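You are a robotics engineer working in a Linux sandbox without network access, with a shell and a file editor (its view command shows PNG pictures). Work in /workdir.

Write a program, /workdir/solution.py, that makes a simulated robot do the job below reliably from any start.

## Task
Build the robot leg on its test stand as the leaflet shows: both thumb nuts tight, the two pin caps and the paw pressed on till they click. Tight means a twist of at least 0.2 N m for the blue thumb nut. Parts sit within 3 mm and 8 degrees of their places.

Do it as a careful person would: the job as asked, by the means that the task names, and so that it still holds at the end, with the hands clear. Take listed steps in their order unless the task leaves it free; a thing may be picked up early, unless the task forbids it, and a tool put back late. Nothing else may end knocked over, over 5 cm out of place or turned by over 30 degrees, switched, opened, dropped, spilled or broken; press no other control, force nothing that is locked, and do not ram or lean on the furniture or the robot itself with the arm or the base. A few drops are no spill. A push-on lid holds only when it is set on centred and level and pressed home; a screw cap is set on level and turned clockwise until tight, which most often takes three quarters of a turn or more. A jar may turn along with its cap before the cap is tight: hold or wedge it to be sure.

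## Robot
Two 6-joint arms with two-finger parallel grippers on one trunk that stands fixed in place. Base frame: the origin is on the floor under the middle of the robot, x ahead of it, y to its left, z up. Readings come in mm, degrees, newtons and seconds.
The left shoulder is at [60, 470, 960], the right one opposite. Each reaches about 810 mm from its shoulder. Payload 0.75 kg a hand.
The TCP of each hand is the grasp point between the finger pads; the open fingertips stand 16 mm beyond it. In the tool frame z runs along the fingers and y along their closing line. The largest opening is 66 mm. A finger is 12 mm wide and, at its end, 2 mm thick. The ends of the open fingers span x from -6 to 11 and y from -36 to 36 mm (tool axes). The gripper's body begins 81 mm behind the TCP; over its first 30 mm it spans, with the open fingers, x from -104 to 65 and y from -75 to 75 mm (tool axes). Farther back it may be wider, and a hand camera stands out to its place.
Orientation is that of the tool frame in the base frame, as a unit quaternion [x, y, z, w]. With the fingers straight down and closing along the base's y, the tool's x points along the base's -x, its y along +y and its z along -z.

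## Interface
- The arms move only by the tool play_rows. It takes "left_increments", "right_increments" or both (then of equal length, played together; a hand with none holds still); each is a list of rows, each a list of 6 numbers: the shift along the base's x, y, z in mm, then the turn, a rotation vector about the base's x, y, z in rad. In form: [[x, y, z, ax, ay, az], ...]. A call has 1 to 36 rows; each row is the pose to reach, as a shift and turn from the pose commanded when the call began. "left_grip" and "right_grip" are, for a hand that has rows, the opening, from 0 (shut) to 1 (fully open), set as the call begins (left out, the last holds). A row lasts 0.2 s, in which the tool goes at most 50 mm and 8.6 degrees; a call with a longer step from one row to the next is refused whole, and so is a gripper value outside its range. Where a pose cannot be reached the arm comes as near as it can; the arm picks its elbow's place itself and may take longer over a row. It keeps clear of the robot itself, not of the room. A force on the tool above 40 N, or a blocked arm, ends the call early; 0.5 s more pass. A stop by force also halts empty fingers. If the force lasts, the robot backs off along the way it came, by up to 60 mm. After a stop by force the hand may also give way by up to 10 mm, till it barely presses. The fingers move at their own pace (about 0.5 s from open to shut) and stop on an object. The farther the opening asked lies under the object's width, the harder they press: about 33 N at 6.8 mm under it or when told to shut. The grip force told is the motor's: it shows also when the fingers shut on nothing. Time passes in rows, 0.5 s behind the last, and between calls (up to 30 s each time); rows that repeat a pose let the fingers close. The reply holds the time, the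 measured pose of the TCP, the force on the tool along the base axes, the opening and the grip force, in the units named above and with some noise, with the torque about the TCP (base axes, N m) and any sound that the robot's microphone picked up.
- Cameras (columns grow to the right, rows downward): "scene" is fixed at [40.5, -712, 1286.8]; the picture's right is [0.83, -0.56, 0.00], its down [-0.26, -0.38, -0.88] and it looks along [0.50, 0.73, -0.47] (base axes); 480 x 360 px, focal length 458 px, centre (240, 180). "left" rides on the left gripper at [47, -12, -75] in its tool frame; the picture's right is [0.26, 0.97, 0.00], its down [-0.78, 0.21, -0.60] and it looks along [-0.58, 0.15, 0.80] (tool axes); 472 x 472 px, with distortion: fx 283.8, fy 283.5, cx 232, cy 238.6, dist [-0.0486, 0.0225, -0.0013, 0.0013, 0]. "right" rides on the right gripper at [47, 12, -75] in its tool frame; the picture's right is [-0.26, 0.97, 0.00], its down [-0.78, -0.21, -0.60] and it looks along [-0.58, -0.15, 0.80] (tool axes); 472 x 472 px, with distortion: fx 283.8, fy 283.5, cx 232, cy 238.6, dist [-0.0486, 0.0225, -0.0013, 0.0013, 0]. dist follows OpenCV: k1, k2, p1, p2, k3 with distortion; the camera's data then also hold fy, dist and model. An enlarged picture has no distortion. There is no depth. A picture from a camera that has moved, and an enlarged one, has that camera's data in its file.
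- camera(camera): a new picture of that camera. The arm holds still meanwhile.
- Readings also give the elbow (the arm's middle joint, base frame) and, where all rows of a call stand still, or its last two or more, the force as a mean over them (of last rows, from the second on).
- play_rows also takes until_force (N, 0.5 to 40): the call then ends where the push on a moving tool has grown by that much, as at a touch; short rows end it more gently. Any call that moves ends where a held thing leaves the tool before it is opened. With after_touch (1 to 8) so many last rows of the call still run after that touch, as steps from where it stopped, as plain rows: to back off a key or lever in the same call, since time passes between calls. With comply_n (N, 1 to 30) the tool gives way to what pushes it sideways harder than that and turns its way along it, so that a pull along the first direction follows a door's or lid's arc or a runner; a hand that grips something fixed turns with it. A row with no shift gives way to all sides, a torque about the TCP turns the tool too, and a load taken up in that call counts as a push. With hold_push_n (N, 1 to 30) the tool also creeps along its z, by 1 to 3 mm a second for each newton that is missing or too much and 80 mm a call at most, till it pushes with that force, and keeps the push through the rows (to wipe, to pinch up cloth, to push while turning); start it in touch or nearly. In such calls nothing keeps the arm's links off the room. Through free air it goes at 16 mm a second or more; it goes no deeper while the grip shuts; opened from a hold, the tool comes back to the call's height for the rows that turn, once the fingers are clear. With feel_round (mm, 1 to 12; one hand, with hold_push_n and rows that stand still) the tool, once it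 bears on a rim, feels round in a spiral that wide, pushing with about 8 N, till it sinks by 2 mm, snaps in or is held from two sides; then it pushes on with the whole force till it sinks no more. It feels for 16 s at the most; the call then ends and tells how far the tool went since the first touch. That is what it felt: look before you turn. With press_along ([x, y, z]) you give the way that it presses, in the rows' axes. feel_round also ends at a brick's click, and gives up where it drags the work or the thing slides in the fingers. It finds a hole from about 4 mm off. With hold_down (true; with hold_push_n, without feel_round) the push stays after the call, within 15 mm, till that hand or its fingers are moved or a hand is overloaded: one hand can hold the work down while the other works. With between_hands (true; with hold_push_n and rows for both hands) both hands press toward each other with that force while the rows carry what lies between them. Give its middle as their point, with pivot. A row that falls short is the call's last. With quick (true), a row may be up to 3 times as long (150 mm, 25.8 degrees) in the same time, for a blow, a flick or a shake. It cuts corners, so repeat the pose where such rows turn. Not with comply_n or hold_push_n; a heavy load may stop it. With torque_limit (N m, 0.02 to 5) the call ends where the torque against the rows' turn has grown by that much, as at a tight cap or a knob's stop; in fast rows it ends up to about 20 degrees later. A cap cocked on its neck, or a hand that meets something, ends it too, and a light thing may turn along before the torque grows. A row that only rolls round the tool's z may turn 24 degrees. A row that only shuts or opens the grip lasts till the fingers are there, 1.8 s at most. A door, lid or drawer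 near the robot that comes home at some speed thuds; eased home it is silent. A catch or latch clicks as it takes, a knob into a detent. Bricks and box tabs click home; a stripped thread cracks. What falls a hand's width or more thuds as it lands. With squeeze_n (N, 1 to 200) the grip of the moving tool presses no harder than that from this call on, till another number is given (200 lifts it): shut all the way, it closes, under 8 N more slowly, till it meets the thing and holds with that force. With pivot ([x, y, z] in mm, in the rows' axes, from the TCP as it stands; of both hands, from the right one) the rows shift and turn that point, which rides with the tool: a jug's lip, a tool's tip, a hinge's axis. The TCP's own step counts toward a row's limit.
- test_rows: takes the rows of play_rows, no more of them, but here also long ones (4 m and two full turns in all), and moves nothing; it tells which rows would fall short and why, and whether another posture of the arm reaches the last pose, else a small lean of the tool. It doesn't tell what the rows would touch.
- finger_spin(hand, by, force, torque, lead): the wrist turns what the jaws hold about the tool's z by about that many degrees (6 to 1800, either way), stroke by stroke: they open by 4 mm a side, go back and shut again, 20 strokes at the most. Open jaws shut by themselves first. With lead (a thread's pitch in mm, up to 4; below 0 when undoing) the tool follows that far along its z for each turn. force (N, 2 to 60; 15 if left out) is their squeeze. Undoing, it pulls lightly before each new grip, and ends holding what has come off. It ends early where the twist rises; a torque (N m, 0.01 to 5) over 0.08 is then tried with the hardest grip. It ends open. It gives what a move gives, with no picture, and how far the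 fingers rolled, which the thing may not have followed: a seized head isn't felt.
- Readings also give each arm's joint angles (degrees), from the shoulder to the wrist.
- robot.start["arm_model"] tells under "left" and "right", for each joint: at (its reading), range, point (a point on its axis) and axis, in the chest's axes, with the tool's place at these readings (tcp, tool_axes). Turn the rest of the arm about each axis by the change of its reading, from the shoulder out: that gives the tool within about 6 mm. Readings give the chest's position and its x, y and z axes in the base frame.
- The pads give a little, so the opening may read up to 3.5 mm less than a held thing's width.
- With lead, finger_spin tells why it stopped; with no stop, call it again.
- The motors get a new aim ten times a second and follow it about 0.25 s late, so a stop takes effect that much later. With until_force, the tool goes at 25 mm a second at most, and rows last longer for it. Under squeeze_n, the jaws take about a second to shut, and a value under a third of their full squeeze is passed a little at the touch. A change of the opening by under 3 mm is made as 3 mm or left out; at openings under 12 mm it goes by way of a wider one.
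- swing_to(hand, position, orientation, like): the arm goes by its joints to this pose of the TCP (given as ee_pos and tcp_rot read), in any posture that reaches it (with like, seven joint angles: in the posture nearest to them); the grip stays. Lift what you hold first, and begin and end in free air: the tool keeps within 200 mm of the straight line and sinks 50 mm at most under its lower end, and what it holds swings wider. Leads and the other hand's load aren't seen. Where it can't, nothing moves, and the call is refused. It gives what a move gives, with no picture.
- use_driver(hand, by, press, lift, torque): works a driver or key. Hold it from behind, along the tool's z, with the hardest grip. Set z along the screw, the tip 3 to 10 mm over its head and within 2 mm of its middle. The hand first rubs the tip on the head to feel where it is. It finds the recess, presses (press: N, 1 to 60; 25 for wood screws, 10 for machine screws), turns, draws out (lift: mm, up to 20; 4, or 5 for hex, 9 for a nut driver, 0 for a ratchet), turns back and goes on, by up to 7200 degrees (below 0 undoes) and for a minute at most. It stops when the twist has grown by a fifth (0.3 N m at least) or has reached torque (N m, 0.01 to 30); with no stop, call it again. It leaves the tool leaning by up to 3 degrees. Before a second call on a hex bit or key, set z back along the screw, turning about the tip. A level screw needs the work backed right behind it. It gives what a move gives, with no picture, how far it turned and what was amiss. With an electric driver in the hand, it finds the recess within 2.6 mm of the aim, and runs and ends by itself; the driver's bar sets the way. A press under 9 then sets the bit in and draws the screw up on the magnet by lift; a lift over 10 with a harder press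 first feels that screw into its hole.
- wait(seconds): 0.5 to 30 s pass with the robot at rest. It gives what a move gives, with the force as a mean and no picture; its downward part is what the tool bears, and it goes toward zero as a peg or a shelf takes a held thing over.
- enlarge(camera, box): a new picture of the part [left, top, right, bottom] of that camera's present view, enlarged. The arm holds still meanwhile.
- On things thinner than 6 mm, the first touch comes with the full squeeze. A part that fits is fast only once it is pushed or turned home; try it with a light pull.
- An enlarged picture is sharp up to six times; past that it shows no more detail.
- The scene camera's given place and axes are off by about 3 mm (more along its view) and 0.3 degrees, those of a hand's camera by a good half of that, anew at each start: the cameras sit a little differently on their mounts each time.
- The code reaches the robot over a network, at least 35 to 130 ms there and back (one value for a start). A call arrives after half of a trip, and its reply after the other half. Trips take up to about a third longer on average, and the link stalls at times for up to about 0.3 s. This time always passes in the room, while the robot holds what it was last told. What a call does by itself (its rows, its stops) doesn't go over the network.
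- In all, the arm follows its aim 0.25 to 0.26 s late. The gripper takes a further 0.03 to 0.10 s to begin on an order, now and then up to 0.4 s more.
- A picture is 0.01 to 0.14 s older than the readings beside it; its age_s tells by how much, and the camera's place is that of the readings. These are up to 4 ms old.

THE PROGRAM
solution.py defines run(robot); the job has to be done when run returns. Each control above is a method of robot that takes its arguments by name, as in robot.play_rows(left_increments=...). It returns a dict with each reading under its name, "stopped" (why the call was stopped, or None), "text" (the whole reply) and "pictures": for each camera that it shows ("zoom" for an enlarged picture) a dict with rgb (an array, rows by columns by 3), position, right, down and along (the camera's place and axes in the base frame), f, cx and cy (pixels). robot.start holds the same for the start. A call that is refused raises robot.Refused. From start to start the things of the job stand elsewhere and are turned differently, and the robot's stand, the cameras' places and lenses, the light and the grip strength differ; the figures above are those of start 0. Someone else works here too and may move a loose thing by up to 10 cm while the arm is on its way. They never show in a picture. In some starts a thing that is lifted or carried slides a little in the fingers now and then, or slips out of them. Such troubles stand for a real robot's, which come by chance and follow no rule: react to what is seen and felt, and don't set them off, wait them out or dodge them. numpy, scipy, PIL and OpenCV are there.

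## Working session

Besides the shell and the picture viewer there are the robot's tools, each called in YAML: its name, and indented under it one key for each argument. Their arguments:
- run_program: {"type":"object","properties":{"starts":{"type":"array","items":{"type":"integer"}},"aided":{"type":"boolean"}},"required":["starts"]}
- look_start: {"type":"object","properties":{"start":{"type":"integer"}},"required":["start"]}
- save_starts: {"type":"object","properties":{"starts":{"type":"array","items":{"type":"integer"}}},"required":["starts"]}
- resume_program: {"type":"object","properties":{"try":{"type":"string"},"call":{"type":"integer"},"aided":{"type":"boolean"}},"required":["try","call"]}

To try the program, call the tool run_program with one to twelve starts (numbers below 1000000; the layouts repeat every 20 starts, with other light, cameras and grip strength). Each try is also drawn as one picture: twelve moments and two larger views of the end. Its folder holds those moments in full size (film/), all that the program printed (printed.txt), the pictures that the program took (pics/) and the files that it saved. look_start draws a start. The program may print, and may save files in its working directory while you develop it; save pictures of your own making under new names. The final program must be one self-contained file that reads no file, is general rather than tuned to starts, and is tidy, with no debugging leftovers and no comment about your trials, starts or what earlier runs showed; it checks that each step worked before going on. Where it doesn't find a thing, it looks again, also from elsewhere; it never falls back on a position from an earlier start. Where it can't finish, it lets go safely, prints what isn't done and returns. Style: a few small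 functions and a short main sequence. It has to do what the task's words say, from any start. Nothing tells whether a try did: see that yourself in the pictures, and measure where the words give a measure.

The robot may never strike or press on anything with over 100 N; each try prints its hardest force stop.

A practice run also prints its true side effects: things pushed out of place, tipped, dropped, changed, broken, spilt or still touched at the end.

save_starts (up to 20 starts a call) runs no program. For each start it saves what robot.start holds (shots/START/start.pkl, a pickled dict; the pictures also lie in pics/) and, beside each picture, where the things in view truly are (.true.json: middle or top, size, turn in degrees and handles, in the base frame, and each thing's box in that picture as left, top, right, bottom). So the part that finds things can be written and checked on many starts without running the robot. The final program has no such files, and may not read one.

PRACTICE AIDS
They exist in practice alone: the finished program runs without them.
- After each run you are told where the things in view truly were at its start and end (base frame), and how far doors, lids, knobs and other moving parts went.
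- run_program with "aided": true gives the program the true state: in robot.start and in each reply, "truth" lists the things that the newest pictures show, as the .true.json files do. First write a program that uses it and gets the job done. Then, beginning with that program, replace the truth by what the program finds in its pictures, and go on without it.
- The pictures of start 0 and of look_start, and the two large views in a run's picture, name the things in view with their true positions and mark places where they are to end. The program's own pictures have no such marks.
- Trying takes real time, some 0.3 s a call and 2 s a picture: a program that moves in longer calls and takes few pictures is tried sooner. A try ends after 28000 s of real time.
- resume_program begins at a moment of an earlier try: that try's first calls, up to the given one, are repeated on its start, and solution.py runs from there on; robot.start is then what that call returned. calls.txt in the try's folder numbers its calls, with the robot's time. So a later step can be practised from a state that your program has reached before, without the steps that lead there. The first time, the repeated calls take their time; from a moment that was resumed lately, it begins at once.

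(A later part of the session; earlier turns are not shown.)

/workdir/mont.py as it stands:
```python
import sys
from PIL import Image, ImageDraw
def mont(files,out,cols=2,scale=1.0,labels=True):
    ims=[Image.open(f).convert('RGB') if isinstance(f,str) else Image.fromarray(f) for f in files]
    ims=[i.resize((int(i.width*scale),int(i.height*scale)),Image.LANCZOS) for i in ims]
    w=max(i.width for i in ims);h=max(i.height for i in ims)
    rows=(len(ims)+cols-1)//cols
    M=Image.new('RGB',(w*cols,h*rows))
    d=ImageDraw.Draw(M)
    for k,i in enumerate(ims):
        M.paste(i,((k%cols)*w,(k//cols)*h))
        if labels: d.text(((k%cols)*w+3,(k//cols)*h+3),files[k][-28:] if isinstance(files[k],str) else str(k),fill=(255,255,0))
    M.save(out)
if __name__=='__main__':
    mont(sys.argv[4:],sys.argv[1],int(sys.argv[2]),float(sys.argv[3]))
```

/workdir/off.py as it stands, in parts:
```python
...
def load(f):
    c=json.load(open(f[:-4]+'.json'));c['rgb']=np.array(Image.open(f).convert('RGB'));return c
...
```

run_program:
  starts: [21,27]
  aided: true

```text
start 21: the program ran to its end; ended at 517 s after 253 calls; force stops 0; side effects: none; picture: runs/017_start21/film.png
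truly, at the start (base frame, mm): leg test stand middle [477.0, 41.0, 782.0], turned -1.0 degrees; dark thigh frame middle [348.0, 420.0, 776.0], turned -94.0 degrees; purple knee servo middle [385.0, -98.0, 773.0], turned -143.0 degrees; orange crank middle [475.0, -144.0, 761.0], turned -58.0 degrees; small knee bearing middle [491.0, -213.0, 754.0], turned 115.0 degrees; small knee bearing middle [304.0, -62.0, 743.0], turned 165.0 degrees; pale shin middle [537.0, 403.0, 765.0], turned -54.0 degrees; orange link rod middle [406.0, 415.0, 762.0], turned -94.0 degrees; aluminium spacer middle [318.0, -249.0, 761.0], turned -108.0 degrees; aluminium spacer middle [470.0, -96.0, 761.0], turned 89.0 degrees; white thigh cover middle [462.0, 411.0, 762.0], turned -94.0 degrees; white pin cap middle [357.0, -172.0, 756.0], turned 108.0 degrees; white pin cap middle [319.0, -285.0, 756.0], turned -19.0 degrees; blue thumb nut middle [610.0, -64.0, 747.0], turned -162.0 degrees; blue thumb nut middle [562.0, -189.0, 758.0], turned -102.0 degrees; black rubber paw middle [495.0, -290.0, 760.0], turned 139.0 degrees
truly, at the end (base frame, mm): leg test stand middle [477.0, 41.0, 782.0], turned -1.0 degrees; dark thigh frame middle [440.0, 59.0, 798.0], turned -1.0 degrees; purple knee servo middle [397.0, 60.0, 788.0], turned -1.0 degrees; orange crank middle [404.0, 72.0, 811.0], turned -1.0 degrees; small knee bearing middle [426.0, -157.0, 754.0], turned 121.0 degrees; small knee bearing middle [304.0, -62.0, 743.0], turned 165.0 degrees; pale shin middle [557.0, 34.0, 802.0], turned 0.0 degrees; orange link rod middle [406.0, 415.0, 762.0], turned -94.0 degrees; aluminium spacer middle [318.0, -249.0, 761.0], turned -108.0 degrees; aluminium spacer middle [470.0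, -96.0, 761.0], turned 89.0 degrees; white thigh cover middle [462.0, 411.0, 762.0], turned -94.0 degrees; white pin cap middle [357.0, -172.0, 756.0], turned 108.0 degrees; white pin cap middle [319.0, -285.0, 756.0], turned -19.0 degrees; blue thumb nut middle [562.0, -189.0, 758.0], turned -102.0 degrees; black rubber paw middle [495.0, -290.0, 760.0], turned 139.0 degrees; leg leaflet middle [735.0, 100.0, 873.0], turned -90.0 degrees
bearing no entry

start 27: the program ran to its end; ended at 1141 s after 514 calls; force stops 3, the hardest at 46 N; side effects: none; picture: runs/017_start27/film.png
truly, at the start (base frame, mm): leg test stand middle [391.0, 108.0, 782.0], turned -86.0 degrees; dark thigh frame middle [303.0, 396.0, 776.0], turned -90.0 degrees; purple knee servo middle [384.0, -127.0, 773.0], turned -29.0 degrees; orange crank middle [314.0, -86.0, 761.0], turned 137.0 degrees; small knee bearing middle [268.0, 11.0, 743.0], turned -171.0 degrees; small knee bearing middle [368.0, -196.0, 754.0], turned -126.0 degrees; pale shin middle [493.0, 393.0, 765.0], turned -50.0 degrees; orange link rod middle [361.0, 395.0, 762.0], turned -90.0 degrees; aluminium spacer middle [279.0, -256.0, 761.0], turned -25.0 degrees; aluminium spacer middle [261.0, -25.0, 750.0], turned -109.0 degrees; white thigh cover middle [417.0, 396.0, 762.0], turned -90.0 degrees; white pin cap middle [443.0, -128.0, 756.0], turned 104.0 degrees; white pin cap middle [348.0, -309.0, 756.0], turned -106.0 degrees; blue thumb nut middle [501.0, -107.0, 758.0], turned -102.0 degrees; blue thumb nut middle [477.0, -302.0, 758.0], turned -90.0 degrees; black rubber paw middle [275.0, -301.0, 760.0], turned 73.0 degrees
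truly, at the end (base frame, mm): leg test stand middle [391.0, 108.0, 782.0], turned -86.0 degrees; dark thigh frame middle [405.0, 148.0, 795.0], turned -86.0 degrees; purple knee servo middle [402.0, 193.0, 796.0], turned -85.0 degrees; orange crank middle [314.0, -86.0, 761.0], turned 137.0 degrees; small knee bearing middle [428.0, 47.0, 753.0], turned -161.0 degrees; small knee bearing middle [558.0, 82.0, 743.0], turned -57.0 degrees; pale shin middle [485.0, 53.0, 756.0], turned -48.0 degrees; orange link rod middle [434.0, 152.0, 780.0], turned 107.0 degrees; aluminium spacer middle [279.0, -256.0, 761.0], turned -25.0 degrees; aluminium spacer middle [261.0, -25.0, 750.0], turned -109.0 degrees; white thigh cover middle [417.0, 396.0, 762.0], turned -90.0 degrees; white pin cap middle [491.0, 119.0, 767.0], turned 112.0 degrees; blue thumb nut middle [501.0, -107.0, 758.0], turned -102.0 degrees; blue thumb nut middle [477.0, -302.0, 758.0], turned -90.0 degrees; black rubber paw middle [275.0, -301.0, 760.0], turned 73.0 degrees; leg leaflet middle [679.0, 69.0, 873.0], turned -92.0 degrees
spacer no entry
```

```bash
cd /workdir && cat > sh <<'E'
#!/bin/sh
# sh run from to
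sed -n "/^STATE $2 /,/^STATE $3 /p" runs/$1*/out.txt | sed 's/  */ /g; s/\[ /[/g; s/ \]/]/g; s/ None//g' | cut -c1-${4:-150}
E
chmod +x sh; ./sh 017_start21 0 4; echo; ./sh 017_start27 1 3
```

```text
STATE 0 call 55
route frame [0.1] [0.03 1.39]
 left
#1 measure frame 0.54 488 [-1.09 -0.47 -0.06 0.08 0.03 -0.01]
 at grip [0. -0.3 0.19 0.23 0.19 -0.21] tilt 10 [-17.93 -0. -6.64]
 shut 33.8 35.0 33.3 [0.32 0.45 0.21]
#2 in hand frame 0.66 411 [-0.63 0.84 0.13 0.1 -0.22 0.64] 33.8
#3 in hand frame 0.6 409 [-0.57 0.04 0.13 -0.05 -0.04 -0.03] 33.8
#4 measure stand 0.59 259 [-0.38 0.21 -0.07 -0.03 -0. 0.04]
#5 measure stand 0.56 90 [-0.6 0.21 -0.06 -0.01 0.02 -0.01]
 guides [-0.38 0.25 -0.07 -0.57 0.21 -0.09]
 settled [-0.57 0.02 49.1 -0.58 -0.25 48.95] [0.02 0.08 -0.15] [-6.0, 5.6, -1.7]
 r0.5 [-0.41 -0.24 45.57 -0.42 -0.34 45.83] [-0.2 -0.14 -0.05] [-0.4, 0.4, 1.4]
 r1 [1.47 -1.73 46.74 1.46 -1.94 47.01] [-0.32 -0.14 -0.12] [1.7, -3.3, 0.4]
 r1.4 [-0.17 0.34 42.44 -0.17 0.4 41.85] [0.27 0.31 0.03] [0.6, -1.6, -0.6]
 down 0.0 [-0.31 -0.33 1.43]
#6 measure frame 0.68 450 [-0.08 -0.35 0.04 -0.05 0.13 -0.09]
STATE 1 call 83
route servo [3.1] [1.8 2.29]
 right
#7 measure servo 0.37 287 [1.6 -1.47 0.1 -0.58 -0.65 0.19]
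 at grip [0.56 -0.05 1.15 -0.22 -0.18 0.13] tilt 20 [1.97 0. 19.82]
 shut 19.2 19.8 33.0 [0.46 0.05 1.05]
#8 in hand servo 0.44 396 [-0.31 0.35 0.38 0.89 0.97 -0.31] 19.2
#9 in hand servo 0.47 396 [-0.11 -0.09 0.1 -0.14 0.25 0.08] 19.2
#10 measure frame 0.65 66 [0.75 0.5 0.05 0.01 -0. -0.01]
#11 measure frame 0.45 124 [-0.61 0.56 0.2 0.02 -0.03 -0.26]
 guides [0.19 0.35 -0.03 -1.18 0.05 0.16]
 settled [-0.12 -0.15 29.56 -0.12 -0.17 29.55] [0.01 0.01 -0.03] [-1.1, -4.2, -0.8]
 r0.5 [-0.21 0.26 26.06 -0.21 0.35 26.04] [0.21 0.01 0.12] [0.3, -0.3, 3.3]
 r1 [0.29 0.14 24.96 0.29 0.12 24.95] [0.01 0.01 -0.03] [1.8, 4.7, 0.3]
 r1.4 [-0.43 -1.17 18.59 -0.42 -1.07 18.52] [-0.26 0.12 0.15] [3.6, 6.2, 0.7]
 down 4.5 [-0.28 -0.51 4.18]
#12 measure servo 0.47 439 [0.1 0.18 1.16 0.54 0.59 0.67]
STATE 2 call 112
route crank [2. inf inf inf inf inf inf inf inf inf inf 3.6 3.6] [0.28 0.85]
 right
#13 measure crank 0.54 286 [1.37 -0.31 1.22 0.34 -0.06 0.72]
 at grip [0.28 1.77 0.93 0.48 0.19 -0.18] tilt 30 [11.94 0.61 15.54]
 shut 17.7 19 33.1 [0.18 1.48 0.53]
#14 in hand crank 0.48 211 [-0.63 0.55 -0.53 0.41 0.72 -0.81] 17.7
#15 in hand crank 0.52 212 [-0.07 0.07 0.01 0.48 -0.08 -0.31] 17.7
#16 measure servo 0.41 329 [0.09 -0.28 0.08 0.01 0.01 -0.3]
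 guides [-0.3 0.06 0.15]
 settled [-0.04 0.65 11.72] [0.07 -0.02 -0.1] [1.3, 2.3, 0.8]
 r0.5 [0.33 0.61 7.05] [0.29 0.17 -0.3] [-0.2, -1.1, 3.8]
 r1 [-0.01 -0.48 2.42] [-0.51 0.3 0.11] [3.9, 4.2, -0.1]
 down 0.0 [-0.15 0.14 0.34]
#17 measure crank 0.58 297 [-0.42 -0.15 1.21 0.53 0.81 0.3]
STATE 3 call 140
route bearing [1.5] [0.74 1.09]
 right
#18 measure bearing 0.0 324 [-0.28 0.14 -0. -0. -0. -0.02]
 at grip [-0.1 -0.05 0.72 0.1 -0.08 -0.31] tilt 40 [-2. 0. 15.]
 shut 0.0 22 25.7 [-1.1 -0.85 -0.97]
#19 in hand bearing 0.0 0 [0. 0. 0. 0. 0. 0.] 0.0
#20 in hand bearing 0.0 0 [0. 0. 0. 0. 0. 0.] 0.0
#21 measure frame 0.35 146 [0.81 0.12 0.08 0.02 -0.04 0.08]
 guides [0.22 -0.08 0.12]
 settled [0.54 0.68 31.51] [0.1 -0.01 0.08] [-7.5, -8.2, 1.9]
 r0.5 [0.44 0.65 24.96] [0.37 -0.56 0.19] [2.0, 1.6, 2.2]
 r1 [0.74 0.78 24.91] [0.1 -0.01 0.08] [-1.1, -1.1, 0.8]
 r1.4 [-0.14 0.28 21.91] [0.08 0.03 0.02] [0.0, -0.4, 2.3]
 down 0.3 [1.47 8.02 16.65]
#22 measure bearing 0.06 280 [1.65 -2.27 -0.36 0.26 0.21 -0.04]
STATE 4 call 169

STATE 1 call 81
route servo [2.8] [1.83 inf]
 left
#7 measure servo 0.5 307 [-0.46 -0.81 0.09 -0.58 0.25 -0.12]
 at grip [-0.09 -0.48 0.97 0.1 -0.06 -0.29] tilt 40 [-3.93 -0. 19.3]
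 shut 19.1 19.8 30.7 [0.83 -0.3 1.7]
#8 in hand servo 0.49 384 [0.04 0.14 -3.1 -0.48 -0.14 -0.14] 18.7
#9 in hand servo 0.48 380 [0.18 -1.43 -0.17 -1.59 -0.29 -0.32] 18.7
#10 measure frame 0.68 55 [0.4 0.18 0.06 -0.01 -0. 0.04]
#11 measure frame 0.75 134 [0.41 0.09 0.16 -0.03 -0.01 0.06]
 guides [0.84 0.91 0.04 0.92 0.83 0.17]
 settled [-0.42 -0.83 30.86 -0.72 -0.86 31.05] [-0.25 -0.26 -0.44] [0.3, 0.3, 1.5]
 r0.5 [0.2 -0.94 26.57 0.11 -0.96 26.89] [-0.43 -0.44 -0.14] [-2.8, 2.1, 7.7]
 r1 [0.43 -1.15 26.85 0.14 -1.17 26.96] [-0.15 -0.09 -0.41] [-4.3, 1.6, 2.0]
 r1.4 [-0.44 1.16 24.66 -0.65 1.15 24.51] [0.2 0.13 -0.3] [0.1, -1.4, 1.7]
 r1.8 [-0.6 -0.47 23.47 -0.52 -0.46 23.48] [-0.03 0.09 0.12] [1.2, 0.7, 4.4]
 down 0.0 [1.45 2.3 15.73]
#12 measure servo 0.17 387 [-0.29 0.4 -1.51 0. -0.07 0.06]
STATE 2 call 111
route crank [0.8] [0.29 inf]
 left
#13 measure crank 0.53 248 [-0.83 -0.67 0.63 -0.07 0.13 -0.09]
 at grip [-3.01 -3.51 15.8 -1.58 0.52 -0.35] tilt 10 [11.28 0.61 10.74]
 shut 0.0 19 23.8 [-1.87 -3.84 15.82]
#14 in hand crank 0.17 174 [2.09 0.6 0.06 1.43 1.14 -0.26] 0.0
#15 in hand crank 0.03 146 [-0.46 0.32 -0.01 -0.22 -0.28 0.51] 0.0
#16 measure servo 0.1 390 [-0.52 0.17 0.02 -0. -0.01 -0.17]
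 guides [0.06 1.45 0.13]
 settled [2.92 -0.99 21.5] [0.09 -1.87 -0.3] [0.2, -2.1, 1.6]
 r0.5 [4.01 -0.3 13.38] [0.17 -2.2 -0.46] [0.1, -0.5, 1.5]
 r1 [2.37 0.84 16.55] [0.6 -1.17 0.01] [-1.8, 1.2, -0.9]
 r1.4 [3.81 0.72 19.18] [0.74 -1.26 0.04] [0.3, -0.3, -1.9]
 r1.8 [1.03 3.11 17.08] [1.12 -0.81 -0.02] [1.9, -3.3, -1.7]
 r2.3 [2.29 2.16 19.06] [1.03 -0.96 0.09] [-2.0, 2.6, -1.4]
 r0 [2.89 3.11 18.05] [1.11 -1.15 -0.29] [2.7, -2.4, -1.5]
#17 in hand crank 0.03 146 [-0.68 -0.04 -0.03 -0.33 -0.56 0.37] 0.0
 settled [3.78 1.52 16.85] [0.21 -1.06 -0.29] [-4.2, 3.6, 0.6]
 r0.5 [1.97 1.82 6.96] [0.26 -0.8 -0.32] [0.1, 0.4, 1.7]
 r1 [2.8 1.5 8.42] [0.44 -0.66 -0.05] [-4.7, 3.9, 0.6]
 r1.4 [1.54 3.03 7.4] [0.74 -0.49 0.1] [-0.1, -0.2, 0.8]
 r1.8 [2.45 0.45 8.17] [0.17 -0.62 0.18] [-2.3, 3.8, 0.4]
 r2.3 [0.31 4.47 7.09] [1.02 -0.19 0.15] [-0.3, 1.6, 0.8]
 r0 [3.57 0.72 7.74] [0.12 -0.86 0.04] [-1.8, 2.0, 0.5]
#18 in hand crank 0.17 143 [-0.72 0.43 -0.1 -0.84 1.21 0.84] 0.0
 settled [1.05 0.92 12.28] [0.24 -0.25 -0.1] [0.7, -1.2, 0.9]
 r0.5 [0.13 -0.23 5.31] [-0.04 -0.06 -0.15] [2.0, -0.3, 2.6]
 down 0.0 [0.6 -0.34 1.79]
#19 measure crank 0.1 289 [-1.07 -1.15 0.58 0.13 -0.23 -0.08]
STATE 3 call 164
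```

```bash
cd /workdir && cat > stops.py <<'E'
import pickle,sys,glob
log=pickle.load(open(glob.glob(f'runs/{sys.argv[1]}*')[0]+'/log.pkl','rb'))
for i,(n,k,r) in enumerate(log):
    ex={a:b for a,b in r.items() if not a.startswith(('left','right','chest')) and a not in('text','truth','pictures','time_s','real','stopped','arm_model')}
    if r.get('stopped') or ex: print(i,n,{a:len(b) if isinstance(b,list) else b for a,b in k.items()},r.get('stopped'),ex,'|',r['text'].split('time_s')[0][:200].replace('\n',' '))
E
python stops.py 017_start27; python stops.py 017_start21; cd runs/017_start27;  python ../../mont.py ../../v/a.png 4 0.8 fit00{8,9}.jpg fit01{1,2}.jpg ../017_start21/fit0{04,05,11,16}.jpg
```

```text
4 enlarge {'camera': 'left', 'box': 4} None {'0.97 times; it has an f, cx and cy of its own': ''} | 0.97 times; it has an f, cx and cy of its own
7 enlarge {'camera': 'left', 'box': 4} None {'0.97 times; it has an f, cx and cy of its own': ''} | 0.97 times; it has an f, cx and cy of its own
11 enlarge {'camera': 'left', 'box': 4} None {'0.97 times; it has an f, cx and cy of its own': ''} | 0.97 times; it has an f, cx and cy of its own
14 enlarge {'camera': 'left', 'box': 4} None {'0.97 times; it has an f, cx and cy of its own': ''} | 0.97 times; it has an f, cx and cy of its own
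17 enlarge {'camera': 'left', 'box': 4} None {'0.97 times; it has an f, cx and cy of its own': ''} | 0.97 times; it has an f, cx and cy of its own
21 enlarge {'camera': 'left', 'box': 4} None {'0.97 times; it has an f, cx and cy of its own': ''} | 0.97 times; it has an f, cx and cy of its own
24 enlarge {'camera': 'left', 'box': 4} None {'0.97 times; it has an f, cx and cy of its own': ''} | 0.97 times; it has an f, cx and cy of its own
27 enlarge {'camera': 'left', 'box': 4} None {'0.97 times; it has an f, cx and cy of its own': ''} | 0.97 times; it has an f, cx and cy of its own
31 enlarge {'camera': 'right', 'box': 4} None {'0.97 times; it has an f, cx and cy of its own': ''} | 0.97 times; it has an f, cx and cy of its own
34 enlarge {'camera': 'right', 'box': 4} None {'0.97 times; it has an f, cx and cy of its own': ''} | 0.97 times; it has an f, cx and cy of its own
38 enlarge {'camera': 'right', 'box': 4} None {'0.97 times; it has an f, cx and cy of its own': ''} | 0.97 times; it has an f, cx and cy of its own
41 enlarge {'camera': 'right', 'box': 4} None {'0.97 times; it has an f, cx and cy of its own': ''} | 0.97 times; it has an f, cx and cy of its own
45 enlarge {'camera': 'right', 'box': 4} None {'0.97 times; it has an f, cx and cy of its own': ''} | 0.97 times; it has an f, cx and cy of its own
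48 enlarge {'camera': 'right', 'box': 4} None {'0.97 times; it has an f, cx and cy of its own': ''} | 0.97 times; it has an f, cx and cy of its own
52 enlarge {'camera': 'right', 'box': 4} None {'0.97 times; it has an f, cx and cy of its own': ''} | 0.97 times; it has an f, cx and cy of its own
55 enlarge {'camera': 'right', 'box': 4} None {'0.97 times; it has an f, cx and cy of its own': ''} | 0.97 times; it has an f, cx and cy of its own
59 enlarge {'camera': 'left', 'box': 4} None {'1.02 times; it has an f, cx and cy of its own': ''} | 1.02 times; it has an f, cx and cy of its own
67 enlarge {'camera': 'left', 'box': 4} None {'0.97 times; it has an f, cx and cy of its own': ''} | 0.97 times; it has an f, cx and cy of its own
70 enlarge {'camera': 'left', 'box': 4} None {'0.97 times; it has an f, cx and cy of its own': ''} | 0.97 times; it has an f, cx and cy of its own
71 enlarge {'camera': 'left', 'box': 4} None {'2.05 times; it has an f, cx and cy of its own': ''} | 2.05 times; it has an f, cx and cy of its own
72 enlarge {'camera': 'left', 'box': 4} None {'2.92 times; it has an f, cx and cy of its own': ''} | 2.92 times; it has an f, cx and cy of its own
81 enlarge {'camera': 'left', 'box': 4} None {'1.00 times; it has an f, cx and cy of its own': ''} | 1.00 times; it has an f, cx and cy of its own
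84 enlarge {'camera': 'left', 'box': 4} None {'3.07 times; it has an f, cx and cy of its own': ''} | 3.07 times; it has an f, cx and cy of its own
91 enlarge {'camera': 'left', 'box': 4} None {'2.29 times; it has an f, cx and cy of its own': ''} | 2.29 times; it has an f, cx and cy of its own
95 enlarge {'camera': 'left', 'box': 4} None {'2.44 times; it has an f, cx and cy of its own': ''} | 2.44 times; it has an f, cx and cy of its own
96 enlarge {'camera': 'left', 'box': 4} None {'4.19 times; it has an f, cx and cy of its own': ''} | 4.19 times; it has an f, cx and cy of its own
97 enlarge {'camera': 'left', 'box': 4} None {'4.24 times; it has an f, cx and cy of its own': ''} | 4.24 times; it has an f, cx and cy of its own
107 play_rows {'left_increments': 8} stopped in row 8 (left hand): the force on the tool passed its limit at 46 N (the readings are from after the stop); the commanded pose is now the measured one {'stops so far': '1, the hardest at 46 N', 'stopped in row 8 (left hand)': 'the force on the tool passed its limit at 46 N (the readings are from after the stop); the commanded pose is now the measured one'} | 
108 play_rows {'left_increments': 4, 'left_grip': 0.40606060606060607} None {'stops so far': '1, the hardest at 46 N'} | 
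109 play_rows {'left_increments': 7} None {'stops so far': '1, the hardest at 46 N'} | 
110 play_rows {'left_increments': 4, 'left_grip': 1.0} None {'stops so far': '1, the hardest at 46 N'} | 
111 enlarge {'camera': 'left', 'box': 4} None {'3.41 times; it has an f, cx and cy of its own': ''} | 3.41 times; it has an f, cx and cy of its own
112 play_rows {'left_increments': 26, 'left_grip': 1.0} None {'stops so far': '1, the hardest at 46 N'} | 
113 play_rows {'left_increments': 3} None {'stops so far': '1, the hardest at 46 N'} | 
114 enlarge {'camera': 'left', 'box': 4} None {'3.71 times; it has an f, cx and cy of its own': ''} | 3.71 times; it has an f, cx and cy of its own
115 play_rows {'left_increments': 6, 'left_grip': 0.42424242424242425} None {'stops so far': '1, the hardest at 46 N'} | 
116 play_rows {'left_increments': 8} None {'stops so far': '1, the hardest at 46 N'} | 
117 play_rows {'left_increments': 8} None {'stops so far': '1, the hardest at 46 N'} | 
118 play_rows {'left_increments': 3} None {'stops so far': '1, the hardest at 46 N'} | 
119 play_rows {'left_increments': 3} None {'stops so far': '1, the hardest at 46 N'} | 
120 play_rows {'left_increments': 4, 'left_grip': 0.0} None {'stops so far': '1, the hardest at 46 N'} | 
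121 play_rows {'left_increments': 7} None {'stops so far': '1, the hardest at 46 N'} | 
122 enlarge {'camera': 'left', 'box': 4} None {'2.94 times; it has an f, cx and cy of its own': ''} | 2.94 times; it has an f, cx and cy of its own
123 play_rows {'left_increments': 36} None {'stops so far': '1, the hardest at 46 N'} | 
124 play_rows {'left_increments': 5} None {'stops so far': '1, the hardest at 46 N'} | 
125 play_rows {'left_increments': 2} None {'stops so far': '1, the hardest at 46 N'} | 
126 enlarge {'camera': 'left', 'box': 4} None {'3.06 times; it has an f, cx and cy of its own': ''} | 3.06 times; it has an f, cx and cy of its own
127 enlarge {'camera': 'left', 'box': 4} None {'3.70 times; it has an f, cx and cy of its own': ''} | 3.70 times; it has an f, cx and cy of its own
128 play_rows {'left_increments': 5} None {'stops so far': '1, the hardest at 46 N'} | 
129 play_rows {'left_increments': 7} None {'stops so far': '1, the hardest at 46 N'} | 
130 play_rows {'left_increments': 3} None {'stops so far': '1, the hardest at 46 N'} | 
131 play_rows {'left_increments': 3} None {'stops so far': '1, the hardest at 46 N'} | 
132 play_rows {'left_increments': 3} None {'stops so far': '1, the hardest at 46 N'} | 
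133 play_rows {'left_increments': 10} None {'stops so far': '1, the hardest at 46 N'} | 
134 play_rows {'left_increments': 12} None {'stops so far': '1, the hardest at 46 N'} | 
135 play_rows {'left_increments': 12} None {'stops so far': '1, the hardest at 46 N'} | 
136 play_rows {'left_increments': 12} None {'stops so far': '1, the hardest at 46 N'} | 
137 play_rows {'left_increments': 12} None {'stops so far': '1, the hardest at 46 N'} | 
138 play_rows {'left_increments': 12} None {'stops so far': '1, the hardest at 46 N'} | 
139 play_rows {'left_increments': 2} None {'stops so far': '1, the hardest at 46 N'} | 
140 enlarge {'camera': 'left', 'box': 4} None {'2.94 times; it has an f, cx and cy of its own': ''} | 2.94 times; it has an f, cx and cy of its own
141 play_rows {'left_increments': 2} None {'stops so far': '1, the hardest at 46 N'} | 
142 play_rows {'left_increments': 6} None {'stops so far': '1, the hardest at 46 N'} | 
143 play_rows {'left_increments': 3} None {'stops so far': '1, the hardest at 46 N'} | 
144 play_rows {'left_increments': 2} None {'stops so far': '1, the hardest at 46 N'} | 
145 play_rows {'left_increments': 2} None {'stops so far': '1, the hardest at 46 N'} | 
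146 play_rows {'left_increments': 8} None {'stops so far': '1, the hardest at 46 N'} | 
147 play_rows {'left_increments': 12} None {'stops so far': '1, the hardest at 46 N'} | 
148 play_rows {'left_increments': 12} None {'stops so far': '1, the hardest at 46 N'} | 
149 play_rows {'left_increments': 12} None {'stops so far': '1, the hardest at 46 N'} | 
150 play_rows {'left_increments': 12} None {'stops so far': '1, the hardest at 46 N'} | 
151 play_rows {'left_increments': 12} None {'stops so far': '1, the hardest at 46 N'} | 
152 play_rows {'left_increments': 4} None {'stops so far': '1, the hardest at 46 N'} | 
153 enlarge {'camera': 'left', 'box': 4} None {'2.96 times; it has an f, cx and cy of its own': ''} | 2.96 times; it has an f, cx and cy of its own
154 play_rows {'left_increments': 2} None {'stops so far': '1, the hardest at 46 N'} | 
155 play_rows {'left_increments': 5} None {'stops so far': '1, the hardest at 46 N'} | 
156 play_rows {'left_increments': 2} None {'stops so far': '1, the hardest at 46 N'} | 
157 play_rows {'left_increments': 2} None {'stops so far': '1, the hardest at 46 N'} | 
158 play_rows {'left_increments': 2} None {'stops so far': '1, the hardest at 46 N'} | 
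159 play_rows {'left_increments': 6} None {'stops so far': '1, the hardest at 46 N'} | 
160 play_rows {'left_increments': 3} None {'stops so far': '1, the hardest at 46 N'} | 
161 play_rows {'left_increments': 4, 'left_grip': 0.3939393939393939} None {'stops so far': '1, the hardest at 46 N'} | 
162 play_rows {'left_increments': 6} None {'stops so far': '1, the hardest at 46 N'} | 
163 play_rows {'left_increments': 4, 'left_grip': 1.0} None {'stops so far': '1, the hardest at 46 N'} | 
164 enlarge {'camera': 'left', 'box': 4} None {'3.47 times; it has an f, cx and cy of its own': ''} | 3.47 times; it has an f, cx and cy of its own
165 play_rows {'left_increments': 9, 'left_grip': 1.0} None {'stops so far': '1, the hardest at 46 N'} | 
166 play_rows {'left_increments': 2} None {'stops so far': '1, the hardest at 46 N'} | 
167 enlarge {'camera': 'left', 'box': 4} None {'5.74 times; it has an f, cx and cy of its own': ''} | 5.74 times; it has an f, cx and cy of its own
168 play_rows {'left_increments': 4, 'left_grip': 0.4696969696969697} None {'stops so far': '1, the hardest at 46 N'} | 
169 play_rows {'left_increments': 4} None {'stops so far': '1, the hardest at 46 N'} | 
170 play_rows {'left_increments': 3} None {'stops so far': '1, the hardest at 46 N'} | 
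171 play_rows {'left_increments': 2} None {'stops so far': '1, the hardest at 46 N'} | 
172 play_rows {'left_increments': 4, 'left_grip': 0.0} None {'stops so far': '1, the hardest at 46 N'} | 
173 play_rows {'left_increments': 6} None {'stops so far': '1, the hardest at 46 N'} | 
174 enlarge {'camera': 'left', 'box': 4} None {'4.29 times; it has an f, cx and cy of its own': ''} | 4.29 times; it has an f, cx and cy of its own
175 play_rows {'left_increments': 12} None {'stops so far': '1, the hardest at 46 N'} | 
176 play_rows {'left_increments': 2} None {'stops so far': '1, the hardest at 46 N'} | 
177 enlarge {'camera': 'left', 'box': 4} None {'4.55 times; it has an f, cx and cy of its own': ''} | 4.55 times; it has an f, cx and cy of its own
178 enlarge {'camera': 'left', 'box': 4} None {'2.89 times; it has an f, cx and cy of its own': ''} | 2.89 times; it has an f, cx and cy of its own
179 play_rows {'left_increments': 3} None {'stops so far': '1, the hardest at 46 N'} | 
180 play_rows {'left_increments': 5} None {'stops so far': '1, the hardest at 46 N'} | 
181 play_rows {'left_increments': 2} None {'stops so far': '1, the hardest at 46 N'} | 
182 play_rows {'left_increments': 2} None {'stops so far': '1, the hardest at 46 N'} | 
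183 play_rows {'left_increments': 2} None {'stops so far': '1, the hardest at 46 N'} | 
184 play_rows {'left_increments': 5} None {'stops so far': '1, the hardest at 46 N'} | 
185 play_rows {'left_increments': 12} None {'stops so far': '1, the hardest at 46 N'} | 
186 play_rows {'left_increments': 7} None {'stops so far': '1, the hardest at 46 N'} | 
187 play_rows {'left_increments': 4, 'left_grip': 0.4393939393939394} None {'stops so far': '1, the hardest at 46 N'} | 
188 play_rows {'left_increments': 6} None {'stops so far': '1, the hardest at 46 N'} | 
189 play_rows {'left_increments': 4, 'left_grip': 1.0} None {'stops so far': '1, the hardest at 46 N'} | 
190 enlarge {'camera': 'left', 'box': 4} None {'5.47 times; it has an f, cx and cy of its own': ''} | 5.47 times; it has an f, cx and cy of its own
191 play_rows {'left_increments': 17, 'left_grip': 1.0} None {'stops so far': '1, the hardest at 46 N'} | 
192 play_rows {'left_increments': 2} None {'stops so far': '1, the hardest at 46 N'} | 
193 enlarge {'camera': 'left', 'box': 4} None {'1.52 times; it has an f, cx and cy of its own': ''} | 1.52 times; it has an f, cx and cy of its own
194 play_rows {'left_increments': 4, 'left_grip': 0.6212121212121212} None {'stops so far': '1, the hardest at 46 N'} | 
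195 play_rows {'left_increments': 5} None {'stops so far': '1, the hardest at 46 N'} | 
196 play_rows {'left_increments': 4} None {'stops so far': '1, the hardest at 46 N'} | 
197 play_rows {'left_increments': 2} None {'stops so far': '1, the hardest at 46 N'} | 
198 play_rows {'left_increments': 2} None {'stops so far': '1, the hardest at 46 N'} | 
199 play_rows {'left_increments': 4, 'left_grip': 0.0} None {'stops so far': '1, the hardest at 46 N'} | 
200 play_rows {'left_increments': 6} None {'stops so far': '1, the hardest at 46 N'} | 
201 enlarge {'camera': 'left', 'box': 4} None {'1.38 times; it has an f, cx and cy of its own': ''} | 1.38 times; it has an f, cx and cy of its own
202 play_rows {'left_increments': 18} None {'stops so far': '1, the hardest at 46 N'} | 
203 play_rows {'left_increments': 2} None {'stops so far': '1, the hardest at 46 N'} | 
204 enlarge {'camera': 'left', 'box': 4} None {'1.42 times; it has an f, cx and cy of its own': ''} | 1.42 times; it has an f, cx and cy of its own
205 enlarge {'camera': 'left', 'box': 4} None {'3.35 times; it has an f, cx and cy of its own': ''} | 3.35 times; it has an f, cx and cy of its own
206 enlarge {'camera': 'left', 'box': 4} None {'2.92 times; it has an f, cx and cy of its own': ''} | 2.92 times; it has an f, cx and cy of its own
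207 play_rows {'left_increments': 4} None {'stops so far': '1, the hardest at 46 N'} | 
208 play_rows {'left_increments': 4} None {'stops so far': '1, the hardest at 46 N'} | 
209 play_rows {'left_increments': 2} None {'stops so far': '1, the hardest at 46 N'} | 
210 play_rows {'left_increments': 2} None {'stops so far': '1, the hardest at 46 N'} | 
211 play_rows {'left_increments': 5} None {'stops so far': '1, the hardest at 46 N'} | 
212 play_rows {'left_increments': 3} None {'stops so far': '1, the hardest at 46 N'} | 
< truncated lines 134-359 >
... the hardest at 46 N'} | 
439 play_rows {'left_increments': 4, 'left_grip': 0.3348484848484849} None {'stops so far': '3, the hardest at 46 N'} | 
440 play_rows {'left_increments': 8} None {'stops so far': '3, the hardest at 46 N'} | 
441 play_rows {'left_increments': 4, 'left_grip': 1.0} None {'stops so far': '3, the hardest at 46 N'} | 
442 enlarge {'camera': 'left', 'box': 4} None {'5.77 times; it has an f, cx and cy of its own': ''} | 5.77 times; it has an f, cx and cy of its own
443 play_rows {'left_increments': 23, 'left_grip': 1.0} None {'stops so far': '3, the hardest at 46 N'} | 
444 play_rows {'left_increments': 19} None {'stops so far': '3, the hardest at 46 N'} | 
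445 enlarge {'camera': 'left', 'box': 4} None {'5.73 times; it has an f, cx and cy of its own': ''} | 5.73 times; it has an f, cx and cy of its own
446 play_rows {'left_increments': 32, 'left_grip': 0.36515151515151517} None {'stops so far': '3, the hardest at 46 N'} | 
447 play_rows {'left_increments': 36} None {'stops so far': '3, the hardest at 46 N'} | 
448 play_rows {'left_increments': 20} None {'stops so far': '3, the hardest at 46 N'} | 
449 play_rows {'left_increments': 36} None {'stops so far': '3, the hardest at 46 N'} | 
450 play_rows {'left_increments': 32} None {'stops so far': '3, the hardest at 46 N'} | 
451 play_rows {'left_increments': 34} None {'stops so far': '3, the hardest at 46 N'} | 
452 play_rows {'left_increments': 34} None {'stops so far': '3, the hardest at 46 N'} | 
453 play_rows {'left_increments': 4, 'left_grip': 0.0} None {'stops so far': '3, the hardest at 46 N'} | 
454 play_rows {'left_increments': 17} None {'stops so far': '3, the hardest at 46 N'} | 
455 enlarge {'camera': 'left', 'box': 4} None {'5.62 times; it has an f, cx and cy of its own': ''} | 5.62 times; it has an f, cx and cy of its own
456 play_rows {'left_increments': 36} None {'stops so far': '3, the hardest at 46 N'} | 
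457 play_rows {'left_increments': 1} None {'stops so far': '3, the hardest at 46 N'} | 
458 play_rows {'left_increments': 36} None {'stops so far': '3, the hardest at 46 N'} | 
459 play_rows {'left_increments': 20} None {'stops so far': '3, the hardest at 46 N'} | 
460 enlarge {'camera': 'left', 'box': 4} None {'5.62 times; it has an f, cx and cy of its own': ''} | 5.62 times; it has an f, cx and cy of its own
461 enlarge {'camera': 'left', 'box': 4} None {'3.66 times; it has an f, cx and cy of its own': ''} | 3.66 times; it has an f, cx and cy of its own
462 play_rows {'left_increments': 25} None {'stops so far': '3, the hardest at 46 N'} | 
463 play_rows {'left_increments': 36} None {'stops so far': '3, the hardest at 46 N'} | 
464 play_rows {'left_increments': 10} None {'stops so far': '3, the hardest at 46 N'} | 
465 play_rows {'left_increments': 28} None {'stops so far': '3, the hardest at 46 N'} | 
466 play_rows {'left_increments': 28} None {'stops so far': '3, the hardest at 46 N'} | 
467 play_rows {'left_increments': 28} None {'stops so far': '3, the hardest at 46 N'} | 
468 play_rows {'left_increments': 36} None {'stops so far': '3, the hardest at 46 N'} | 
469 play_rows {'left_increments': 36} None {'stops so far': '3, the hardest at 46 N'} | 
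470 play_rows {'left_increments': 24} None {'stops so far': '3, the hardest at 46 N'} | 
471 play_rows {'left_increments': 12} None {'stops so far': '3, the hardest at 46 N'} | 
472 play_rows {'left_increments': 12} None {'stops so far': '3, the hardest at 46 N'} | 
473 play_rows {'left_increments': 12} None {'stops so far': '3, the hardest at 46 N'} | 
474 play_rows {'left_increments': 12} None {'stops so far': '3, the hardest at 46 N'} | 
475 play_rows {'left_increments': 12} None {'stops so far': '3, the hardest at 46 N'} | 
476 play_rows {'left_increments': 36} None {'stops so far': '3, the hardest at 46 N'} | 
477 play_rows {'left_increments': 11} None {'stops so far': '3, the hardest at 46 N'} | 
478 enlarge {'camera': 'left', 'box': 4} None {'5.62 times; it has an f, cx and cy of its own': ''} | 5.62 times; it has an f, cx and cy of its own
479 play_rows {'left_increments': 36} None {'stops so far': '3, the hardest at 46 N'} | 
480 play_rows {'left_increments': 2} None {'stops so far': '3, the hardest at 46 N'} | 
481 play_rows {'left_increments': 36} None {'stops so far': '3, the hardest at 46 N'} | 
482 play_rows {'left_increments': 36} None {'stops so far': '3, the hardest at 46 N'} | 
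483 play_rows {'left_increments': 4} None {'stops so far': '3, the hardest at 46 N'} | 
484 play_rows {'left_increments': 21} None {'stops so far': '3, the hardest at 46 N'} | 
485 play_rows {'left_increments': 21} None {'stops so far': '3, the hardest at 46 N'} | 
486 play_rows {'left_increments': 21} None {'stops so far': '3, the hardest at 46 N'} | 
487 play_rows {'left_increments': 36} None {'stops so far': '3, the hardest at 46 N'} | 
488 play_rows {'left_increments': 36} None {'stops so far': '3, the hardest at 46 N'} | 
489 play_rows {'left_increments': 7} None {'stops so far': '3, the hardest at 46 N'} | 
490 play_rows {'left_increments': 13} None {'stops so far': '3, the hardest at 46 N'} | 
491 play_rows {'left_increments': 12} None {'stops so far': '3, the hardest at 46 N'} | 
492 play_rows {'left_increments': 13} None {'stops so far': '3, the hardest at 46 N'} | 
493 play_rows {'left_increments': 14} None {'stops so far': '3, the hardest at 46 N'} | 
494 play_rows {'left_increments': 16} None {'stops so far': '3, the hardest at 46 N'} | 
495 play_rows {'left_increments': 36} None {'stops so far': '3, the hardest at 46 N'} | 
496 play_rows {'left_increments': 18} None {'stops so far': '3, the hardest at 46 N'} | 
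497 enlarge {'camera': 'left', 'box': 4} None {'5.62 times; it has an f, cx and cy of its own': ''} | 5.62 times; it has an f, cx and cy of its own
498 play_rows {'left_increments': 13} None {'stops so far': '3, the hardest at 46 N'} | 
499 play_rows {'left_increments': 36} None {'stops so far': '3, the hardest at 46 N'} | 
500 play_rows {'left_increments': 10} None {'stops so far': '3, the hardest at 46 N'} | 
501 play_rows {'left_increments': 20} None {'stops so far': '3, the hardest at 46 N'} | 
502 play_rows {'left_increments': 28} None {'stops so far': '3, the hardest at 46 N'} | 
503 play_rows {'left_increments': 28} None {'stops so far': '3, the hardest at 46 N'} | 
504 play_rows {'left_increments': 36} None {'stops so far': '3, the hardest at 46 N'} | 
505 play_rows {'left_increments': 36} None {'stops so far': '3, the hardest at 46 N'} | 
506 play_rows {'left_increments': 31} None {'stops so far': '3, the hardest at 46 N'} | 
507 play_rows {'left_increments': 13} None {'stops so far': '3, the hardest at 46 N'} | 
508 play_rows {'left_increments': 13} None {'stops so far': '3, the hardest at 46 N'} | 
509 play_rows {'left_increments': 16} None {'stops so far': '3, the hardest at 46 N'} | 
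510 play_rows {'left_increments': 14} None {'stops so far': '3, the hardest at 46 N'} | 
511 play_rows {'left_increments': 16} None {'stops so far': '3, the hardest at 46 N'} | 
512 play_rows {'left_increments': 36} None {'stops so far': '3, the hardest at 46 N'} | 
513 play_rows {'left_increments': 13} None {'stops so far': '3, the hardest at 46 N'} | 
514 enlarge {'camera': 'left', 'box': 4} None {'5.62 times; it has an f, cx and cy of its own': ''} | 5.62 times; it has an f, cx and cy of its own
4 enlarge {'camera': 'left', 'box': 4} None {'0.97 times; it has an f, cx and cy of its own': ''} | 0.97 times; it has an f, cx and cy of its own
7 enlarge {'camera': 'left', 'box': 4} None {'0.97 times; it has an f, cx and cy of its own': ''} | 0.97 times; it has an f, cx and cy of its own
11 enlarge {'camera': 'left', 'box': 4} None {'0.97 times; it has an f, cx and cy of its own': ''} | 0.97 times; it has an f, cx and cy of its own
14 enlarge {'camera': 'left', 'box': 4} None {'0.97 times; it has an f, cx and cy of its own': ''} | 0.97 times; it has an f, cx and cy of its own
17 enlarge {'camera': 'left', 'box': 4} None {'0.97 times; it has an f, cx and cy of its own': ''} | 0.97 times; it has an f, cx and cy of its own
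21 enlarge {'camera': 'left', 'box': 4} None {'0.97 times; it has an f, cx and cy of its own': ''} | 0.97 times; it has an f, cx and cy of its own
24 enlarge {'camera': 'left', 'box': 4} None {'0.97 times; it has an f, cx and cy of its own': ''} | 0.97 times; it has an f, cx and cy of its own
27 enlarge {'camera': 'left', 'box': 4} None {'0.97 times; it has an f, cx and cy of its own': ''} | 0.97 times; it has an f, cx and cy of its own
31 enlarge {'camera': 'right', 'box': 4} None {'0.97 times; it has an f, cx and cy of its own': ''} | 0.97 times; it has an f, cx and cy of its own
34 enlarge {'camera': 'right', 'box': 4} None {'0.97 times; it has an f, cx and cy of its own': ''} | 0.97 times; it has an f, cx and cy of its own
38 enlarge {'camera': 'right', 'box': 4} None {'0.97 times; it has an f, cx and cy of its own': ''} | 0.97 times; it has an f, cx and cy of its own
41 enlarge {'camera': 'right', 'box': 4} None {'0.97 times; it has an f, cx and cy of its own': ''} | 0.97 times; it has an f, cx and cy of its own
45 enlarge {'camera': 'right', 'box': 4} None {'0.97 times; it has an f, cx and cy of its own': ''} | 0.97 times; it has an f, cx and cy of its own
48 enlarge {'camera': 'right', 'box': 4} None {'0.97 times; it has an f, cx and cy of its own': ''} | 0.97 times; it has an f, cx and cy of its own
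52 enlarge {'camera': 'right', 'box': 4} None {'0.97 times; it has an f, cx and cy of its own': ''} | 0.97 times; it has an f, cx and cy of its own
55 enlarge {'camera': 'right', 'box': 4} None {'0.97 times; it has an f, cx and cy of its own': ''} | 0.97 times; it has an f, cx and cy of its own
59 enlarge {'camera': 'left', 'box': 4} None {'1.04 times; it has an f, cx and cy of its own': ''} | 1.04 times; it has an f, cx and cy of its own
65 enlarge {'camera': 'left', 'box': 4} None {'0.97 times; it has an f, cx and cy of its own': ''} | 0.97 times; it has an f, cx and cy of its own
68 enlarge {'camera': 'left', 'box': 4} None {'0.97 times; it has an f, cx and cy of its own': ''} | 0.97 times; it has an f, cx and cy of its own
69 enlarge {'camera': 'left', 'box': 4} None {'2.08 times; it has an f, cx and cy of its own': ''} | 2.08 times; it has an f, cx and cy of its own
70 enlarge {'camera': 'left', 'box': 4} None {'2.98 times; it has an f, cx and cy of its own': ''} | 2.98 times; it has an f, cx and cy of its own
83 enlarge {'camera': 'left', 'box': 4} None {'0.99 times; it has an f, cx and cy of its own': ''} | 0.99 times; it has an f, cx and cy of its own
87 enlarge {'camera': 'right', 'box': 4} None {'2.84 times; it has an f, cx and cy of its own': ''} | 2.84 times; it has an f, cx and cy of its own
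93 enlarge {'camera': 'right', 'box': 4} None {'2.26 times; it has an f, cx and cy of its own': ''} | 2.26 times; it has an f, cx and cy of its own
97 enlarge {'camera': 'right', 'box': 4} None {'2.33 times; it has an f, cx and cy of its own': ''} | 2.33 times; it has an f, cx and cy of its own
98 enlarge {'camera': 'right', 'box': 4} None {'4.31 times; it has an f, cx and cy of its own': ''} | 4.31 times; it has an f, cx and cy of its own
99 enlarge {'camera': 'right', 'box': 4} None {'3.83 times; it has an f, cx and cy of its own': ''} | 3.83 times; it has an f, cx and cy of its own
112 enlarge {'camera': 'right', 'box': 4} None {'2.67 times; it has an f, cx and cy of its own': ''} | 2.67 times; it has an f, cx and cy of its own
117 enlarge {'camera': 'right', 'box': 4} None {'3.71 times; it has an f, cx and cy of its own': ''} | 3.71 times; it has an f, cx and cy of its own
125 enlarge {'camera': 'right', 'box': 4} None {'2.73 times; it has an f, cx and cy of its own': ''} | 2.73 times; it has an f, cx and cy of its own
128 enlarge {'camera': 'right', 'box': 4} None {'2.83 times; it has an f, cx and cy of its own': ''} | 2.83 times; it has an f, cx and cy of its own
129 enlarge {'camera': 'right', 'box': 4} None {'3.78 times; it has an f, cx and cy of its own': ''} | 3.78 times; it has an f, cx and cy of its own
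140 enlarge {'camera': 'right', 'box': 4} None {'3.33 times; it has an f, cx and cy of its own': ''} | 3.33 times; it has an f, cx and cy of its own
144 enlarge {'camera': 'right', 'box': 4} None {'5.88 times; it has an f, cx and cy of its own': ''} | 5.88 times; it has an f, cx and cy of its own
150 enlarge {'camera': 'right', 'box': 4} None {'4.51 times; it has an f, cx and cy of its own': ''} | 4.51 times; it has an f, cx and cy of its own
155 enlarge {'camera': 'right', 'box': 4} None {'4.74 times; it has an f, cx and cy of its own': ''} | 4.74 times; it has an f, cx and cy of its own
156 enlarge {'camera': 'right', 'box': 4} None {'3.72 times; it has an f, cx and cy of its own': ''} | 3.72 times; it has an f, cx and cy of its own
169 enlarge {'camera': 'right', 'box': 4} None {'5.87 times; it has an f, cx and cy of its own': ''} | 5.87 times; it has an f, cx and cy of its own
173 enlarge {'camera': 'left', 'box': 4} None {'1.66 times; it has an f, cx and cy of its own': ''} | 1.66 times; it has an f, cx and cy of its own
180 enlarge {'camera': 'left', 'box': 4} None {'1.68 times; it has an f, cx and cy of its own': ''} | 1.68 times; it has an f, cx and cy of its own
183 enlarge {'camera': 'left', 'box': 4} None {'1.69 times; it has an f, cx and cy of its own': ''} | 1.69 times; it has an f, cx and cy of its own
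184 enlarge {'camera': 'left', 'box': 4} None {'3.55 times; it has an f, cx and cy of its own': ''} | 3.55 times; it has an f, cx and cy of its own
185 enlarge {'camera': 'left', 'box': 4} None {'3.13 times; it has an f, cx and cy of its own': ''} | 3.13 times; it has an f, cx and cy of its own
198 enlarge {'camera': 'left', 'box': 4} None {'1.57 times; it has an f, cx and cy of its own': ''} | 1.57 times; it has an f, cx and cy of its own
202 enlarge {'camera': 'left', 'box': 4} None {'5.86 times; it has an f, cx and cy of its own': ''} | 5.86 times; it has an f, cx and cy of its own
210 enlarge {'camera': 'left', 'box': 4} None {'5.86 times; it has an f, cx and cy of its own': ''} | 5.86 times; it has an f, cx and cy of its own
213 enlarge {'camera': 'left', 'box': 4} None {'5.86 times; it has an f, cx and cy of its own': ''} | 5.86 times; it has an f, cx and cy of its own
214 enlarge {'camera': 'left', 'box': 4} None {'4.98 times; it has an f, cx and cy of its own': ''} | 4.98 times; it has an f, cx and cy of its own
227 enlarge {'camera': 'left', 'box': 4} None {'5.86 times; it has an f, cx and cy of its own': ''} | 5.86 times; it has an f, cx and cy of its own
240 enlarge {'camera': 'left', 'box': 4} None {'5.86 times; it has an f, cx and cy of its own': ''} | 5.86 times; it has an f, cx and cy of its own
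253 enlarge {'camera': 'left', 'box': 4} None {'5.86 times; it has an f, cx and cy of its own': ''} | 5.86 times; it has an f, cx and cy of its own
```

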